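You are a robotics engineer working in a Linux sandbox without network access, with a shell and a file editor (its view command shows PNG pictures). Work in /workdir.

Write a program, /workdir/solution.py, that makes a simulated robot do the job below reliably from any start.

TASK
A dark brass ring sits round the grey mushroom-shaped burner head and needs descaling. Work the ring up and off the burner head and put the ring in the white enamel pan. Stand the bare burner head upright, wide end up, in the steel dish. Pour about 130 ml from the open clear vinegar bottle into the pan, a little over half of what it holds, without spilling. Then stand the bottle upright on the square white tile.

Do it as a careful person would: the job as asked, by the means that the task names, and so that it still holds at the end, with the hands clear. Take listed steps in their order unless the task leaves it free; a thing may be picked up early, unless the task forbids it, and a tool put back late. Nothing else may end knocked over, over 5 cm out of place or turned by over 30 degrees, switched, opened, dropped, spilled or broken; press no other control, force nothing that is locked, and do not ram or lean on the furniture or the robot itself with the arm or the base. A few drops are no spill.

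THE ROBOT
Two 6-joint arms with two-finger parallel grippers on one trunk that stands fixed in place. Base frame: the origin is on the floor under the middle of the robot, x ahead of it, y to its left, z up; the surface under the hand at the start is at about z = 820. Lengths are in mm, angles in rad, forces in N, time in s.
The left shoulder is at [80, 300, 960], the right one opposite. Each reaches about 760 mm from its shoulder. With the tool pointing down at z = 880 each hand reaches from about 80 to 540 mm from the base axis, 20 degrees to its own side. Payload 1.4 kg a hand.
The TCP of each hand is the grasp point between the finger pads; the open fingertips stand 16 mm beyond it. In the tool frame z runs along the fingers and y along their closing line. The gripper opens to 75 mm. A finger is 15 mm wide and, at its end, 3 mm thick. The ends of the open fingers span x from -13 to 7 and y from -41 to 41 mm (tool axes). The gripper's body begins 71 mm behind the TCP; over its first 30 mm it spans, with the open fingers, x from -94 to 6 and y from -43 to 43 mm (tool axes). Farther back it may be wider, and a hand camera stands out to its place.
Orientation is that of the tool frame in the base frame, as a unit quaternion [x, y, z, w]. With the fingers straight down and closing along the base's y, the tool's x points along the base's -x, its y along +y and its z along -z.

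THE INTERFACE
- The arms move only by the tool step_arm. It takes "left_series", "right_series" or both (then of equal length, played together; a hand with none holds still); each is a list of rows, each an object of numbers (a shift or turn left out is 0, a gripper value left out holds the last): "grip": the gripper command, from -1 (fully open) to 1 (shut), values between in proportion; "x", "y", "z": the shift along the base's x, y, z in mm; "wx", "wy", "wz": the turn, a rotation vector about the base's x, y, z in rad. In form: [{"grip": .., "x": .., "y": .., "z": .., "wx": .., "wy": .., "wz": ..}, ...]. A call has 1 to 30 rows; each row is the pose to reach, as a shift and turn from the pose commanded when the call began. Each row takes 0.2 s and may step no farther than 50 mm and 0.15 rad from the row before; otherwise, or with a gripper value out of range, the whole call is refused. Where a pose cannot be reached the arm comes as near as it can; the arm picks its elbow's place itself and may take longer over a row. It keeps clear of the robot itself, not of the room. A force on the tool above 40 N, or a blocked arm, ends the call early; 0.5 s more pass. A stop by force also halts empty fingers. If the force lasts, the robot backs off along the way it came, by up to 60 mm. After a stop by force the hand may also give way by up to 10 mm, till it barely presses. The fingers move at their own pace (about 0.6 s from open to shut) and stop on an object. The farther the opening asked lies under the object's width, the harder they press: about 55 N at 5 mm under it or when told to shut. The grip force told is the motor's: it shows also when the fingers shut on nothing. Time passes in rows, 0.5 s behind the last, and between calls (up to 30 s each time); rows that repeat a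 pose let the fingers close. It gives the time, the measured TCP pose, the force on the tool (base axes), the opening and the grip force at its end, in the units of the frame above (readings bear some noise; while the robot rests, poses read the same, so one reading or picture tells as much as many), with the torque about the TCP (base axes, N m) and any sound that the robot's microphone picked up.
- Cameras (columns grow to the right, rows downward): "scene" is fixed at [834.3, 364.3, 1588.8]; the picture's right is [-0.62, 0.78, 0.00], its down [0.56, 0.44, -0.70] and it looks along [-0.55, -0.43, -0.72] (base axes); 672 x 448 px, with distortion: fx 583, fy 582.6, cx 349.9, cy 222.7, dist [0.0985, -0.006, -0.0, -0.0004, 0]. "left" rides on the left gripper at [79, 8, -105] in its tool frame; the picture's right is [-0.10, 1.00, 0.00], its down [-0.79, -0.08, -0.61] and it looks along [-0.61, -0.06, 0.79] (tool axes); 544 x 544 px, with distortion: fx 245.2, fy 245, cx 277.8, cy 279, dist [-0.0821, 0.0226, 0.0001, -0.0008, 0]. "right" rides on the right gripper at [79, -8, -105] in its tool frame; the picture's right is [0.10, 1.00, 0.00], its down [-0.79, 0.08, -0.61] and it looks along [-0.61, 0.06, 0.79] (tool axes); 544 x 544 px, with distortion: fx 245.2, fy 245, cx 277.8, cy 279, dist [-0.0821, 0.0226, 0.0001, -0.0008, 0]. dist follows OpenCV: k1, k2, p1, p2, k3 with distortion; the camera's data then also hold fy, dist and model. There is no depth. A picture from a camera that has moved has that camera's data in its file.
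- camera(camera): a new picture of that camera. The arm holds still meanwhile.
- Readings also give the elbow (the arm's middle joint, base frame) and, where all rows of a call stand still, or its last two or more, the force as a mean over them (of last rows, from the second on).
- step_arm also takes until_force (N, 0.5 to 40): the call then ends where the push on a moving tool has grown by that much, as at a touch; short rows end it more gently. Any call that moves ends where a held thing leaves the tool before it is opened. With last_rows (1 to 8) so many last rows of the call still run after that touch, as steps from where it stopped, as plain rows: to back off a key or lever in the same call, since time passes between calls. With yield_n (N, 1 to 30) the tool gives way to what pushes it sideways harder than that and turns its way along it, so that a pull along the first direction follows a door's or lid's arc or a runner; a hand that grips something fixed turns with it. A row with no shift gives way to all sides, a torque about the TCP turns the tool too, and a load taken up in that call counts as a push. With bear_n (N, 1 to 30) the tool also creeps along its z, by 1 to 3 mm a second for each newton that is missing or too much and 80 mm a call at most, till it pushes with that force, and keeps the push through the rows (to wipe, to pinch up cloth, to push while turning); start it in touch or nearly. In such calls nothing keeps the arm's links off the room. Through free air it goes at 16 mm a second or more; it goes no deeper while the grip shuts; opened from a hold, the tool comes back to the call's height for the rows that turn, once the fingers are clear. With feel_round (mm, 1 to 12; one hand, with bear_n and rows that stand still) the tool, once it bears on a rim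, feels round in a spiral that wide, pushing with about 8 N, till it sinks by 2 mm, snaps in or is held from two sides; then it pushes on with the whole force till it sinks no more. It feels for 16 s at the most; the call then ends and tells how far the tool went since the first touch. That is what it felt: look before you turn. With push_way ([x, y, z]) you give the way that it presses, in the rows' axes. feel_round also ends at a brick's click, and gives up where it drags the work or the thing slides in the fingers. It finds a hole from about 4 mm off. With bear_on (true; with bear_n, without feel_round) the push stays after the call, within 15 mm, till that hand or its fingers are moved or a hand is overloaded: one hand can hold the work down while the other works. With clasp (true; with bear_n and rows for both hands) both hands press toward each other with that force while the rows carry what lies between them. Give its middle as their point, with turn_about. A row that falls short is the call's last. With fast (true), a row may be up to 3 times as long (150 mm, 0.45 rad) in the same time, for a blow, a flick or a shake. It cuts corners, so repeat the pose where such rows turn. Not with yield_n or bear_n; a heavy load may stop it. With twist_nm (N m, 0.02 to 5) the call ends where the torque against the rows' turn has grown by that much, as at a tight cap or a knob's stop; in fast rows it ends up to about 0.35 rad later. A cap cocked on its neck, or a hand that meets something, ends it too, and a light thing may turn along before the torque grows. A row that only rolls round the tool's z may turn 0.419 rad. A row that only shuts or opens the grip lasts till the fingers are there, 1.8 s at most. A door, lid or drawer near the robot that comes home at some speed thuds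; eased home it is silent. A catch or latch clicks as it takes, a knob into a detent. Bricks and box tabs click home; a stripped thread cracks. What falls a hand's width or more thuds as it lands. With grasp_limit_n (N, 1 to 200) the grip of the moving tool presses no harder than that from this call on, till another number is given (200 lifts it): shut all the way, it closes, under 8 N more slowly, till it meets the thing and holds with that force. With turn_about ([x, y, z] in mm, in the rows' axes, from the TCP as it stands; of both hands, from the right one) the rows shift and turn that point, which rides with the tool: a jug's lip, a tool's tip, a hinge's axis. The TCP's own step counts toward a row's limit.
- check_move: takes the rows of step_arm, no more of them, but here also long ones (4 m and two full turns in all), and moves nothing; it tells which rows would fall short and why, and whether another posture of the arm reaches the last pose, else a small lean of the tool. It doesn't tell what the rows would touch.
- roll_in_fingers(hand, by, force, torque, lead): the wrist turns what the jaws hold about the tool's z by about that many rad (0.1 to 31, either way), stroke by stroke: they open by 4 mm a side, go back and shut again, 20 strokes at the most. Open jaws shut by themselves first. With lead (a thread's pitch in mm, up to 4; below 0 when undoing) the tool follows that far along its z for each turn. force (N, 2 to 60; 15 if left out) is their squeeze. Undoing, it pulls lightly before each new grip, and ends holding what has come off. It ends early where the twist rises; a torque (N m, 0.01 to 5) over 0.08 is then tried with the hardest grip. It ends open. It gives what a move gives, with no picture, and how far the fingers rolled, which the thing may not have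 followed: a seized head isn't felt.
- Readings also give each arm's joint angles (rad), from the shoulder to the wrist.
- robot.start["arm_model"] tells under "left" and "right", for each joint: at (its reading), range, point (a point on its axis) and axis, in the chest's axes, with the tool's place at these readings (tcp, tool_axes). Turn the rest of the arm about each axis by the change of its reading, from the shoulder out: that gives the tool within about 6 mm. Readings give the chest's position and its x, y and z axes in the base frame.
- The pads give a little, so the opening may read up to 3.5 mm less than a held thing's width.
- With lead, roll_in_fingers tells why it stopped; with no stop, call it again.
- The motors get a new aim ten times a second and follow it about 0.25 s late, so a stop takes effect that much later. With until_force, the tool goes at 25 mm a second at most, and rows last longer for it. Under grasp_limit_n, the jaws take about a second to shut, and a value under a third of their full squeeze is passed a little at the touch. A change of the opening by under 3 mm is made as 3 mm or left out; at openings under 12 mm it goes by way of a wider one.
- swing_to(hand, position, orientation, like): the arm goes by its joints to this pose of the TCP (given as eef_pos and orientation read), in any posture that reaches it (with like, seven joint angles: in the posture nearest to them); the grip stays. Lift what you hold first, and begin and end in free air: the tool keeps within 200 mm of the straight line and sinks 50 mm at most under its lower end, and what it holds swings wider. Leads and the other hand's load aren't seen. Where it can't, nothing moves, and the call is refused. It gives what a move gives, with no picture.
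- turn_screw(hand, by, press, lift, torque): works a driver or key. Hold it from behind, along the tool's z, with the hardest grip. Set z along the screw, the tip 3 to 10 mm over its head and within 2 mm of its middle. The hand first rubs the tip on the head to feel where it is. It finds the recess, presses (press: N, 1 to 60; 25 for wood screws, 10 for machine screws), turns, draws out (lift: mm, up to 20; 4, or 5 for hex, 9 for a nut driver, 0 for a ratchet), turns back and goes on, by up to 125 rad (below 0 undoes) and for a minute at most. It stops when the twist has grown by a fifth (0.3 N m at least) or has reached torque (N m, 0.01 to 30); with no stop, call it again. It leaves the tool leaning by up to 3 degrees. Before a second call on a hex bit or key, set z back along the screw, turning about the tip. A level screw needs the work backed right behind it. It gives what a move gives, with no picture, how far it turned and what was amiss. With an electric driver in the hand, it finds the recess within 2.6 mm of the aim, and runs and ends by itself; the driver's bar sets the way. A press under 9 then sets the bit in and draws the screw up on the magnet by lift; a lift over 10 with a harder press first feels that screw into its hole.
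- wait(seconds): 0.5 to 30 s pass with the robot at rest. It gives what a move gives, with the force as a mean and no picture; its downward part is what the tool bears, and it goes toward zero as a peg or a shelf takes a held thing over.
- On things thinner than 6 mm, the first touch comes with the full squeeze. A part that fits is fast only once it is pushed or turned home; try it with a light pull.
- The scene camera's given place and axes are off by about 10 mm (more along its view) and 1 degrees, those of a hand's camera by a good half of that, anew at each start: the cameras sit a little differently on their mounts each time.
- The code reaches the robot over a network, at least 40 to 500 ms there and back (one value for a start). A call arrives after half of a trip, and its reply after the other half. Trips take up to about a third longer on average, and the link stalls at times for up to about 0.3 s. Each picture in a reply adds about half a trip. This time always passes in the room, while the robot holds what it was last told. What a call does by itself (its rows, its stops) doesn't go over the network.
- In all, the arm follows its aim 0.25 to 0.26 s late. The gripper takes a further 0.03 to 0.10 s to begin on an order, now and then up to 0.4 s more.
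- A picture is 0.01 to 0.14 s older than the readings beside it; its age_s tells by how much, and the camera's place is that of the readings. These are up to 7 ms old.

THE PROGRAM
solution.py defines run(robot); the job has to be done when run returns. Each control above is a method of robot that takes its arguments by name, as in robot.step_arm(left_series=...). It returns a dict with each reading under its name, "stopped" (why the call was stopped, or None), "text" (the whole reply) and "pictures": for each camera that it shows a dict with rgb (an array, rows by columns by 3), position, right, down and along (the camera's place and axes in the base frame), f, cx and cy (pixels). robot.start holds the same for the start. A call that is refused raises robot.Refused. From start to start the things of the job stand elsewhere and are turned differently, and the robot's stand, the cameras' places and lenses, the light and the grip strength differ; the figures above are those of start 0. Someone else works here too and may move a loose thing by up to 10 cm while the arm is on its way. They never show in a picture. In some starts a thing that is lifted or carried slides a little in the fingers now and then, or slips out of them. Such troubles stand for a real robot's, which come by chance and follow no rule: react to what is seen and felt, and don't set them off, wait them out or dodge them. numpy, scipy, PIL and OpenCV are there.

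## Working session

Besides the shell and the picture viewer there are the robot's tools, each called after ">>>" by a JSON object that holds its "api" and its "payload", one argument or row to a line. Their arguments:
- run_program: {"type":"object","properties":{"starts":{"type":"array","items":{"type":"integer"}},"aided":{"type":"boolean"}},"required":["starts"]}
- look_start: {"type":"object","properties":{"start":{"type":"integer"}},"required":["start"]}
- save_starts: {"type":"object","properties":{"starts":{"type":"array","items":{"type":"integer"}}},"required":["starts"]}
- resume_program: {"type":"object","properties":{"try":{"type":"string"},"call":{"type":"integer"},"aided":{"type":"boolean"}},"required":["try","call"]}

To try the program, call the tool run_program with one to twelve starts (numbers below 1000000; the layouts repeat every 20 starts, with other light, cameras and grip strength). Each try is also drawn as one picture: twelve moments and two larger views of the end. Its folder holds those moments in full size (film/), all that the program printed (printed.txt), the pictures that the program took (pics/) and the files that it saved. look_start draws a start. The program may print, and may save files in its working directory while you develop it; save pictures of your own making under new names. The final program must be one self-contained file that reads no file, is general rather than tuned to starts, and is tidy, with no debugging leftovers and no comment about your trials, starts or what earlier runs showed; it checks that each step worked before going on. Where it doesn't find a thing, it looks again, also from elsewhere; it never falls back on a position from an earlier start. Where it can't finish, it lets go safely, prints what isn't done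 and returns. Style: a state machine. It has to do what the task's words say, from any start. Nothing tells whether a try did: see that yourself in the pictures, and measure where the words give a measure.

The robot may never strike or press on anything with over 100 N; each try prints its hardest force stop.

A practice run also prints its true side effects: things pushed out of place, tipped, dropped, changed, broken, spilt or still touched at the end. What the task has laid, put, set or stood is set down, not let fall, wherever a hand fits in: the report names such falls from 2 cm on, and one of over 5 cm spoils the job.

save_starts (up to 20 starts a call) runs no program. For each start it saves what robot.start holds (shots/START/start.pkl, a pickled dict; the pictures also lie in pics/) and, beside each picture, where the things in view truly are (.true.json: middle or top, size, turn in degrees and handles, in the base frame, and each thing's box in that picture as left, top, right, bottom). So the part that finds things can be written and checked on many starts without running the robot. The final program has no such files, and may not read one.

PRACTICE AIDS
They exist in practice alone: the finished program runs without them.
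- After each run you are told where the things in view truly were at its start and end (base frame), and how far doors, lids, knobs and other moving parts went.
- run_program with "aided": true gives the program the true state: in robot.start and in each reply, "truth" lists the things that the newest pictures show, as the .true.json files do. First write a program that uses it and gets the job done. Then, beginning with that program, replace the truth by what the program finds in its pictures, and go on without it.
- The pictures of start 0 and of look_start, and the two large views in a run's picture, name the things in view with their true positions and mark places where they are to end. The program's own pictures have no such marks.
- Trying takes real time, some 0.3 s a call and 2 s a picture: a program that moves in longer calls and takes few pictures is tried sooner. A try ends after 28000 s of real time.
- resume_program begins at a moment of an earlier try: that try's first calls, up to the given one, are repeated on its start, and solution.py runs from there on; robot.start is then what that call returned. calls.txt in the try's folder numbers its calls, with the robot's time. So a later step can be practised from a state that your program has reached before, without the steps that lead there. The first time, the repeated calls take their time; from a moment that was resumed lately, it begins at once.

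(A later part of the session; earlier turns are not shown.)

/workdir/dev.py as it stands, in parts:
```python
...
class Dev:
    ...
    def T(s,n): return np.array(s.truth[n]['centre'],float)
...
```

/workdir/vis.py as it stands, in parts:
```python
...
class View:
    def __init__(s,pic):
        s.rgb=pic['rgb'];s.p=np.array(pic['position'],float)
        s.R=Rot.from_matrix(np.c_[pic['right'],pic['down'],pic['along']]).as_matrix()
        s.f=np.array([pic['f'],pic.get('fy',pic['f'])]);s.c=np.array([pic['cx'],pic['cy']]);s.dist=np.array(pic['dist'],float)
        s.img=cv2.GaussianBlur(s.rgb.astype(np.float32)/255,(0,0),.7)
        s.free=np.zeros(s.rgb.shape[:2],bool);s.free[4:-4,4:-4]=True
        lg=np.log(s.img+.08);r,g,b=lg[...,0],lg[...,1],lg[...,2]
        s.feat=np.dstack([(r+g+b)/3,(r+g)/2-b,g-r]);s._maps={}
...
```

```bash
cd /workdir
cat > p1_vision.py <<'E'
"""Ring into the pan, burner head into the dish, vinegar into the pan, bottle onto the tile.

The things are found by fitting their outlines to the pictures. The same fits keep track of how
far each hand truly lies from its readings. The job itself is a state machine (class Job).
Lengths are in mm, angles in rad, all in the base frame unless said otherwise.
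"""
import itertools

import cv2
import numpy as np
from scipy.ndimage import gaussian_filter1d
from scipy.spatial.transform import Rotation

TABLE = 820.0
UP = np.array([0.0, 0.0, 1.0])
BENCH = ((300.0, 790.0), (-440.0, 330.0))       # where things are looked for: x range, y range

# Round things: convex parts, each a profile of (radius, height over the foot).
PROFILES = {
    "pan": [[(74.0, 4.0), (82.0, 55.0)]],
    "dish": [[(60.0, 0.0), (75.0, 42.0)]],
    "ring": [[(34.0, 0.0), (34.0, 35.3)]],
    "head": [[(20.0, 0.0), (20.0, 4.5)], [(8.0, 4.5), (8.0, 36.5)], [(24.0, 36.5), (24.0, 46.5)]],
    "bottle": [[(27.0, 1.0), (30.8, 5.0), (30.8, 115.0), (12.4, 152.0), (12.4, 175.0)]],
}
TILE_HALF = 45.0
RADIUS = {"pan": 82.0, "dish": 75.0, "ring": 34.0, "head": 24.0, "bottle": 31.0, "tile": 55.0}
HEIGHT = {"pan": 55.0, "dish": 42.0, "ring": 35.0, "head": 50.0, "bottle": 175.0, "tile": 6.0}
FLOOR = {"pan": 4.0, "dish": 14.0, "tile": 6.0}  # height at which other things stand on these

# What marks an outline: inside brighter, inside yellower, inside greener, any edge.
CUES = {"pan": (1, 0, 0, 0), "tile": (1, 0, 0, 0), "ring": (0, 1, 0, 0), "dish": (0, 0, 0, 1),
        "head": (0, 0, 0.2, 0.8), "bottle": (0, 0, 0.4, 0.6), "finger": (-1, 0, 0, 0)}

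# Outline of a finger as its hand's camera sees it (tool frame, y from the pad's face).
FINGER = np.array([(5.6, 27.8, -58.6), (5.6, 7.6, -9.2), (5.7, 2.9, 15.6), (5.7, 0.5, 18.4),
                   (-7.3, -0.2, 15.3), (-49.3, 2.0, -32.5)])


def turn(vector):
    return Rotation.from_rotvec(vector).as_matrix()


def turn_vector(matrix):
    return Rotation.from_matrix(matrix).as_rotvec()


def unit(v):
    return v / np.maximum(np.linalg.norm(v, axis=-1, keepdims=True), 1e-9)


def heading(angle):
    """Level unit vector(s) at this angle from the x axis."""
    return np.stack([np.cos(angle), np.sin(angle), np.zeros_like(angle)], -1)


def flat_distance(a, b):
    return np.linalg.norm((np.asarray(a) - b)[..., :2], axis=-1)


def jacobian(function, x, steps):
    """Value and forward-difference Jacobian of a function."""
    value = function(x)
    steps = np.broadcast_to(steps, x.shape)
    return value, np.stack([(function(x + d) - value) / h
                            for d, h in zip(np.diag(steps), steps)], -1)


# ---------------------------------------------------------------------------------- shapes

class Thing:
    """A thing of the job: the middle of its foot (p) and its axes (R)."""

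    def __init__(self, name, p, R=None):
        self.name = name
        self.p = np.array(p, float)
        self.R = np.eye(3) if R is None else R

    def to_base(self, local):
        return local @ self.R.T + self.p

    def to_local(self, points):
        return (points - self.p) @ self.R

    def tilt(self):
        return np.arccos(np.clip(self.R[2, 2], -1, 1))

    def outline(self, eye, step):
        """Local points, tangents and outward directions of the edges that face the eye."""
        eye = self.to_local(eye)
        if self.name == "tile":
            pieces = self._tile_edges(step)
        else:
            pieces = [piece for profile in PROFILES[self.name]
                      for piece in self._round_edges(profile, eye, step)]
        return [np.vstack(column) for column in zip(*pieces)]

    @staticmethod
    def _tile_edges(step):
        along = np.arange(4 - TILE_HALF, TILE_HALF - 3, step)[:, None]
        ones = np.ones_like(along)
        for out in heading(np.arange(4) * np.pi / 2):
            tangent = np.cross(UP, out)
            yield TILE_HALF * out + along * tangent + HEIGHT["tile"] * UP, ones * tangent, ones * out

    def _round_edges(self, profile, eye, step):
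        distance, bearing = max(np.hypot(eye[0], eye[1]), 1.0), np.arctan2(eye[1], eye[0])
        is_stem = profile[0][0] < 10
        # A face shows where the cosine of the angle from the bearing is over its limit.
        limits = [-np.inf if eye[2] < profile[0][1] else np.inf]
        for (r0, z0), (r1, z1) in zip(profile, profile[1:]):
            limit = (r0 + (r1 - r0) / (z1 - z0) * (eye[2] - z0)) / distance
            limits.append(limit)
            count = int((z1 - z0) / step)
            if abs(limit) < 1 and count and self.name != "dish":
                share = (np.arange(count)[:, None] + 0.5) / count
                for out in heading(bearing + np.array([1, -1]) * np.arccos(limit)):
                    low, high = out * r0 + z0 * UP, out * r1 + z1 * UP
                    yield (low + share * (high - low), np.tile(unit(high - low), (count, 1)),
                           np.tile(out, (count, 1)))
        limits.append(-np.inf if eye[2] > profile[-1][1] else np.inf)
        middle = (profile[0][1] + profile[-1][1]) / 2
        for k, (r, z) in enumerate(profile):
            is_top = k == len(profile) - 1
            if is_stem or (self.name == "dish" and not is_top) or (r < 15 and not is_top):
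                continue
            angles = np.arange(0, 2 * np.pi, step / r)
            below, above = (np.cos(angles - bearing) > limits[k + j] for j in (0, 1))
            rim_shows = is_top and self.name in ("pan", "dish", "head")
            shown = below | above if rim_shows else below ^ above
            out = heading(angles[shown])
            points, tangents = out * r + z * UP, np.cross(UP, out)
            across = unit(np.cross(tangents, eye - points))
            across *= np.sign((across * (points - middle * UP)).sum(1))[:, None]
            yield points, tangents, np.where((below ^ above)[shown, None], across, out)

    def hides(self, points, eye, margin):
        """Which of the points this thing hides from the eye."""
        hidden = np.zeros(len(points), bool)
        start = self.to_local(points)
        way = self.to_local(eye) - start
        rise = np.where(abs(way[:, 2]) < 1e-6, 1e-6, way[:, 2])
        nearest = -(start * way)[:, :2].sum(1) / np.maximum((way[:, :2] ** 2).sum(1), 1e-9)
        for profile in PROFILES.get(self.name, ()):
            r, z = np.array(profile).T
            at_foot, at_top = (z[0] - start[:, 2]) / rise, (z[-1] - start[:, 2]) / rise
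            first = np.maximum(np.minimum(at_foot, at_top), 0)
            last = np.minimum(np.maximum(at_foot, at_top), 1)
            closest = start + way * np.clip(nearest, first, last)[:, None]
            hit = (first < last) & (flat_distance(closest, 0)
                                    < np.interp(closest[:, 2], z, r) + margin)
            if self.name in FLOOR:
                leaves = flat_distance(start + way * at_top[:, None], 0)
                by_wall = (start[:, 2] < z[-1]) & ((at_top < 0) | (leaves > r[-1] - 2 - margin))
                hit = np.where(flat_distance(start, 0) < r[-1] - 4, by_wall, hit)
            hidden |= hit
        return hidden

    def distance(self, points):
        """Distance of points from the thing's material, below 0 within it."""
        local = self.to_local(points)
        r, z = flat_distance(local, 0), local[..., 2]
        if self.name in ("pan", "dish"):
            wall_r, wall_z = np.array(PROFILES[self.name][0]).T
            aside = abs(r - np.interp(z, wall_z, wall_r) + 1) - 1
        elif self.name == "bottle":
            aside = r - np.interp(z, (115, 152), (31, 13))
        else:
            aside = r - RADIUS[self.name]
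        beyond = np.maximum(z - HEIGHT[self.name], -z)
        return np.where((aside > 0) & (beyond > 0), np.hypot(aside, beyond),
                        np.maximum(aside, beyond))


# -------------------------------------------------------------------------------- pictures

class View:
    """A picture with its camera's place (p) and axes (R: right, down, along)."""

    def __init__(self, camera, picture):
        self.camera = camera
        self.p = np.array(picture["position"], float)
        self.R = Rotation.from_matrix(
            np.c_[picture["right"], picture["down"], picture["along"]]).as_matrix()
        self.focal = np.array([picture["f"], picture.get("fy", picture["f"])])
        self.centre = np.array([picture["cx"], picture["cy"]])
        self.dist = np.array(picture.get("dist", np.zeros(5)), float)
        self.image = cv2.GaussianBlur(np.asarray(picture["rgb"], np.float32) / 255, (0, 0), 0.7)
        self.free = np.zeros(self.image.shape[:2], np.uint8)     # pixels that show the room
        self.free[4:-4, 4:-4] = 1
        self.placed = None      # the camera's pose as a function of its error state
        self._maps = {}

    def pixels(self, seen):
        """Pixels of points given in the camera's axes."""
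        depth = np.maximum(seen[..., 2], 1.0)
        x, y = np.clip(seen[..., 0] / depth, -2, 2), np.clip(seen[..., 1] / depth, -2, 2)
        k1, k2, p1, p2, k3 = self.dist
        r2 = x * x + y * y
        gain = 1 + r2 * (k1 + r2 * (k2 + r2 * k3))
        return np.stack([x * gain + 2 * p1 * x * y + p2 * (r2 + 2 * x * x),
                         y * gain + 2 * p2 * x * y + p1 * (r2 + 2 * y * y)],
                        -1) * self.focal + self.centre

    def project(self, points):
        return self.pixels((points - self.p) @ self.R)

    def blank_out(self, points, margin):
        """Marks the pixels within the hull of these points as showing nothing of use."""
        hull = cv2.convexHull(np.rint(self.project(points)).astype(np.int32))
        cv2.fillConvexPoly(self.free, hull, 0)
        cv2.polylines(self.free, [hull], True, 0, 2 * margin)

    @staticmethod
    def nearest(image, uv):
        rows = np.clip(np.rint(uv[..., 1]), 0, image.shape[0] - 1).astype(int)
        columns = np.clip(np.rint(uv[..., 0]), 0, image.shape[1] - 1).astype(int)
        return image[rows, columns]

    def sample(self, uv):
        """Colours at a two-dimensional array of pixels."""
        uv = uv.astype(np.float32)
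        return cv2.remap(self.image, uv[..., 0], uv[..., 1], cv2.INTER_LINEAR,
                         borderMode=cv2.BORDER_REPLICATE)

    def edge_maps(self, blur):
        """Direction fields of the edges, two channels for each of the CUES."""
        if not self._maps:
            red, green, blue = np.log(self.image + 0.08).transpose(2, 0, 1)
            fields = []
            for channel, smooth, faint in (((red + green + blue) / 3, 0.6, 0.06),
                                           ((red + green) / 2 - blue, 1.0, 0.04),
                                           (green - red, 1.5, 0.01)):
                channel = cv2.GaussianBlur(channel, (0, 0), smooth)
                slope = (cv2.Sobel(channel, cv2.CV_32F, 1, 0)
                         + 1j * cv2.Sobel(channel, cv2.CV_32F, 0, 1)) / 8
                fields.append(-slope / np.hypot(abs(slope), faint))
                if len(fields) == 1:
                    any_edge = slope ** 2 / (abs(slope) ** 2 + 0.018 ** 2)
            parts = [part * self.free for f in fields + [any_edge] for part in (f.real, f.imag)]
            self._maps[0] = np.dstack(parts).astype(np.float32)
        if blur not in self._maps:
            self._maps[blur] = np.dstack([cv2.GaussianBlur(half.copy(), (0, 0), blur)
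                                          for half in np.split(self._maps[0], 2, axis=2)])
        return self._maps[blur]

    @staticmethod
    def cue_weights(name, normals):
        bright, yellow, green, edge = CUES[name]
        x, y = normals.T
        return np.c_[bright * normals, yellow * normals, green * normals,
                     edge * (x * x - y * y), edge * 2 * x * y].astype(np.float32)

    def agreement(self, uv, weights, blur):
        """How well edges lie under these pixels, from about 0 to 1, for each pixel."""
        return np.einsum("...nk,nk->...n", self.nearest(self.edge_maps(blur), uv), weights)

    def edges(self, thing, others=(), spacing=4.0, framed=True):
        """Local points and pixel normals of the visible outline, and the share of it they are."""
        step = np.clip(spacing * np.linalg.norm(thing.p - self.p) / self.focal[0], 1.5, 12.0)
        local, tangents, outward = thing.outline(self.p, step)
        points = thing.to_base(local)
        uv = self.project(points)
        normals = unit(self.project(thing.to_base(local + 0.3 * tangents)) - uv) @ [[0, -1], [1, 0]]
        out = self.project(thing.to_base(local + 0.3 * outward)) - uv
        normals *= np.where((normals * out).sum(1) < 0, -1, 1)[:, None]
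        shown = self.nearest(self.free, uv) > 0 if framed else np.ones(len(uv), bool)
        if thing.name == "head":
            shown &= ~thing.hides(thing.to_base(local + 1.5 * outward), self.p, 0.0)
        for other in others:
            if other.name != thing.name:
                shown &= ~other.hides(points, self.p, 2.0)
        return local[shown], normals[shown], shown.mean()

    def support(self, thing, others=()):
        """Agreement of the picture with the thing's visible outline, and the visible share."""
        local, normals, share = self.edges(thing, others)
        if len(local) < 8:
            return 0.0, 0.0
        uv = self.project(thing.to_base(local))
        return self.agreement(uv, self.cue_weights(thing.name, normals), 1.0).mean(), share

    def match(self, name, uv, normals, reach):
        """The best edge within reach of each pixel along its normal: its place and a weight."""
        offsets = np.arange(-reach - 3, reach + 3.01, 0.5)
        line = uv[:, None] + offsets[:, None] * normals[:, None]
        aside = (normals @ [[0, 1], [-1, 0]])[:, None]
        colour = sum(self.sample(line + k * aside) for k in (-1.5, 0, 1.5)) / 3

        def slope(values):
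            return 2 * gaussian_filter1d(values, 1.4, axis=1, order=1)

        change, level = slope(colour), colour.mean((1, 2))[:, None] + 0.1
        if name == "ring":
            strength = -0.7 * slope((colour[..., :2].mean(2) - colour[..., 2])
                                    / (colour.mean(2) + 0.08))
        elif CUES[name][0]:
            strength = -CUES[name][0] * change.mean(2) / level
        else:
            strength = np.sqrt((change ** 2).mean(2)
                               + 9 * (change[..., 1] - change[..., 0]) ** 2) / level
        peaks = ((strength >= np.roll(strength, 1, 1)) & (strength > np.roll(strength, -1, 1))
                 & (abs(offsets) <= reach) & (strength > 0))
        merit = np.where(peaks, np.sqrt(abs(strength)) * np.exp(-0.5 * (offsets / reach) ** 2), -1)
        best, rows = np.clip(merit.argmax(1), 1, len(offsets) - 2), np.arange(len(uv))
        before, top, after = (strength[rows, best + k] for k in (-1, 0, 1))
        fine = 0.25 * np.clip((before - after) / np.minimum(before - 2 * top + after, -1e-9), -1, 1)
        weight = np.where(peaks[rows, best], top ** 2 / (top ** 2 + 0.025 ** 2), 0.0)
        return uv + normals * (offsets[best] + fine)[:, None], weight


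def best_shift(view, seen, weights, covariance, pivot=0.0):
    """Searches the small rigid move (turn about the pivot, shift) that lays points on edges.

    The points, the pivot and the move are in the camera's axes.
    """
    random = np.random.default_rng(0)
    root = np.linalg.cholesky(covariance)

    def merit(tries, blur):
        moves = tries @ root.T
        moved = np.einsum("sij,nj->sni", turn(moves[:, :3]), seen - pivot)
        uv = view.pixels(moved + pivot + moves[:, None, 3:])
        fit = view.agreement(uv, weights, blur).mean(1)
        return fit * np.exp(-0.015 * (tries ** 2).sum(1))

    tries = 1.2 * random.normal(size=(2500, 6))
    tries[0] = 0
    for blur, spread in ((4.0, 0.35), (4.0, 0.2), (2.0, 0.15), (2.0, 0.08), (1.0, 0.05)):
        tries = np.repeat(tries[np.argsort(-merit(tries, blur))[:16]], 25, 0)
        tries += spread * random.normal(size=tries.shape) * (np.arange(400) % 25 > 0)[:, None]
    return root @ tries[merit(tries, 1.0).argmax()]


def fit_edges(match, start, mean, information, steps, reaches=(5.0, 3.0, 2.5)):
    """Robust least squares of outlines against edges, with a Gaussian prior.

    match(x, reach) gives a function from a state to pixel distances, and the weights of those.
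    Returns the state and its information matrix.
    """
    x = start.copy()
    for reach in reaches:
        distances, weights = match(x, reach)
        for _ in range(3):
            residual, J = jacobian(distances, x, steps)
            weighted = J.T * weights / (1 + (residual / (0.25 * reach)) ** 2)
            total = information + weighted @ J
            x -= np.linalg.solve(total, weighted @ residual + information @ (x - mean))
    return x, total


def fit_free(view, thing, spread, others=()):
    """The thing as it fits the picture best, free to tilt and shift by about (rad, mm)."""
    sigma = np.repeat(spread, 3)
    pivot = thing.to_base(HEIGHT[thing.name] / 2 * UP)

    def moved(x):
        Q = turn(x[:3])
        return Thing(thing.name, pivot + Q @ (thing.p - pivot) + x[3:], Q @ thing.R)

    def match(x, reach):
        local, normals, _ = view.edges(moved(x), others, 3.0)
        if len(local) < 8:
            return (lambda state: np.zeros(1)), np.zeros(1)
        found, weights = view.match(thing.name, view.project(moved(x).to_base(local)),
                                    normals, reach)
        return (lambda state: ((view.project(moved(state).to_base(local)) - found)
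                               * normals).sum(1)), weights

    local, normals, _ = view.edges(thing, others, 5.0)
    if len(local) < 8:
        return thing
    move = best_shift(view, (thing.to_base(local) - view.p) @ view.R,
                      view.cue_weights(thing.name, normals), np.diag(sigma ** 2),
                      (pivot - view.p) @ view.R)
    start = np.r_[view.R @ move[:3], view.R @ move[3:]]
    return moved(fit_edges(match, start, np.zeros(6), np.diag(sigma ** -2), sigma / 100)[0])


def search(views, name, area, z, others=(), step=4.0):
    """The likeliest place of an upright thing within ((x0, x1), (y0, y1)), or None."""
    cell = np.arange(-28.0, 28.0, step) + step / 2
    shifts = np.array([(x, y, 0.0) for x in cell for y in cell])
    yaws = np.radians(np.arange(0, 90, 7.5)) if name == "tile" else [0.0]
    axes = [np.arange(low + 28, high + 28, 56.0) for low, high in area]
    best, best_merit = None, 0.0
    for x, y, yaw in itertools.product(*axes, yaws):
        thing = Thing(name, (x, y, z), turn(yaw * UP))
        total, shown = np.zeros(len(shifts)), np.zeros(len(shifts))
        for view in views:
            local, normals, _ = view.edges(thing, (), 6.0, framed=False)
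            points = thing.to_base(local) + shifts[:, None]
            uv = view.project(points)
            free = view.nearest(view.free, uv) > 0
            if not free.any():
                continue
            for other in others:
                if other.name != name:
                    free &= ~other.hides(points.reshape(-1, 3), view.p, 2.0).reshape(free.shape)
            total += (view.agreement(uv, view.cue_weights(name, normals), 2.0) * free).mean(1)
            shown += free.mean(1)
        merit = total / (shown + 0.35)
        for other in others:
            if other.name != name and z <= other.p[2] and {name, other.name} != {"ring", "head"}:
                room = 0.85 * (RADIUS[name] + RADIUS[other.name])
                merit[flat_distance(thing.p + shifts, other.p) < room] = 0
        if merit.max() > best_merit:
            best, best_merit = Thing(name, thing.p + shifts[merit.argmax()], thing.R), merit.max()
    return best


E
cat > t_scene.py <<'E'
import pickle,json,time,sys
from p1_vision import *
np.set_printoptions(precision=0,suppress=True,linewidth=160)
NAMES={'brass collar':'ring','stove burner head':'head','enamel soaking pan':'pan','steel parts dish':'dish','vinegar bottle':'bottle','glue drip tile':'tile'}
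for s in range(20):
    st=pickle.load(open(f'shots/{s}/start.pkl','rb'));T={}
    for c in ['left','right','scene']:
        for t in json.load(open(f'shots/{s}/pics/000_{c}.true.json'))['things']: T[NAMES.get(t['name'])]=np.array(t['centre'])
    v=View('scene',st['pictures']['scene']);K=[];t0=time.time();o=''
    for n in('pan','ring','tile','dish','bottle'):
        th=search([v],n,BENCH,TABLE,K,5.6);f=fit_free(v,th,(.01,2.),K);e=flat_distance(th.p,T[n]);sc,sh=v.support(f,K)
        o+=' %s %s%3.0f %.2f/%.1f'%(n,'*' if e>40 else ' ',e,sc,sh)
        if e<40:K.append(th)
    print('%2d'%s,o,'%.1fs'%(time.time()-t0))
E
python3 t_scene.py
```

```text
 0  pan    7 0.87/0.6 ring    5 0.77/0.8 tile   11 0.74/1.0 dish   10 0.57/0.8 bottle   15 0.42/1.0 4.1s
 1  pan    5 0.86/1.0 ring    7 0.77/0.8 tile    8 0.83/1.0 dish   18 0.70/1.0 bottle    7 0.37/1.0 4.0s
 2  pan    8 0.89/1.0 ring   13 0.67/0.7 tile *353 0.75/0.6 dish   12 0.75/1.0 bottle    5 0.40/1.0 4.6s
 3  pan   11 0.89/1.0 ring   12 0.74/0.8 tile   12 0.93/1.0 dish   14 0.70/1.0 bottle    8 0.54/1.0 4.5s
 4  pan   19 0.88/1.0 ring   23 0.65/0.8 tile   16 0.87/1.0 dish   16 0.83/1.0 bottle   14 0.34/1.0 4.3s
 5  pan   22 0.84/1.0 ring   18 0.74/1.0 tile   17 0.79/1.0 dish   30 0.76/1.0 bottle   17 0.41/1.0 3.9s
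 6  pan    3 0.86/1.0 ring    6 0.62/0.6 tile    7 0.77/1.0 dish    9 0.80/1.0 bottle    9 0.49/1.0 4.7s
 7  pan   25 0.86/1.0 ring   18 0.79/1.0 tile   28 0.86/1.0 dish *408 0.61/1.0 bottle   29 0.66/1.0 4.5s
 8  pan   23 0.85/1.0 ring   17 0.78/1.0 tile   26 0.92/1.0 dish   14 0.85/1.0 bottle   29 0.58/1.0 4.4s
 9  pan    4 0.83/1.0 ring    1 0.59/1.0 tile    6 0.93/1.0 dish    2 0.72/1.0 bottle    5 0.66/1.0 4.4s
10  pan   22 0.89/1.0 ring   29 0.77/1.0 tile   29 0.91/1.0 dish *444 0.53/1.0 bottle   22 0.55/1.0 4.0s
11  pan   13 0.87/1.0 ring   17 0.65/0.8 tile   18 0.88/1.0 dish   10 0.56/1.0 bottle   13 0.46/0.9 4.0s
12  pan   27 0.90/1.0 ring   29 0.68/0.9 tile   31 0.89/1.0 dish   21 0.71/1.0 bottle   28 0.48/1.0 3.9s
13  pan   12 0.88/1.0 ring   16 0.75/1.0 tile   19 0.91/1.0 dish   13 0.80/1.0 bottle   19 0.47/0.8 4.3s
14  pan    8 0.86/1.0 ring   12 0.68/0.7 tile    6 0.89/1.0 dish   10 0.73/1.0 bottle    4 0.51/1.0 4.5s
15  pan   19 0.89/1.0 ring   18 0.68/0.7 tile   19 0.89/1.0 dish   21 0.72/1.0 bottle   20 0.49/1.0 4.3s
16  pan    6 0.90/1.0 ring    6 0.72/0.8 tile    7 0.88/1.0 dish    4 0.67/1.0 bottle   11 0.43/1.0 4.3s
17  pan    6 0.88/1.0 ring    9 0.67/0.9 tile   10 0.89/1.0 dish    1 0.74/0.7 bottle    8 0.45/0.9 4.1s
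18  pan    7 0.87/1.0 ring   10 0.64/0.7 tile    8 0.85/1.0 dish   14 0.76/1.0 bottle    5 0.40/1.0 4.3s
19  pan    8 0.91/1.0 ring   13 0.70/0.8 tile *342 0.68/0.6 dish    7 0.78/1.0 bottle    5 0.52/1.0 3.7s
```

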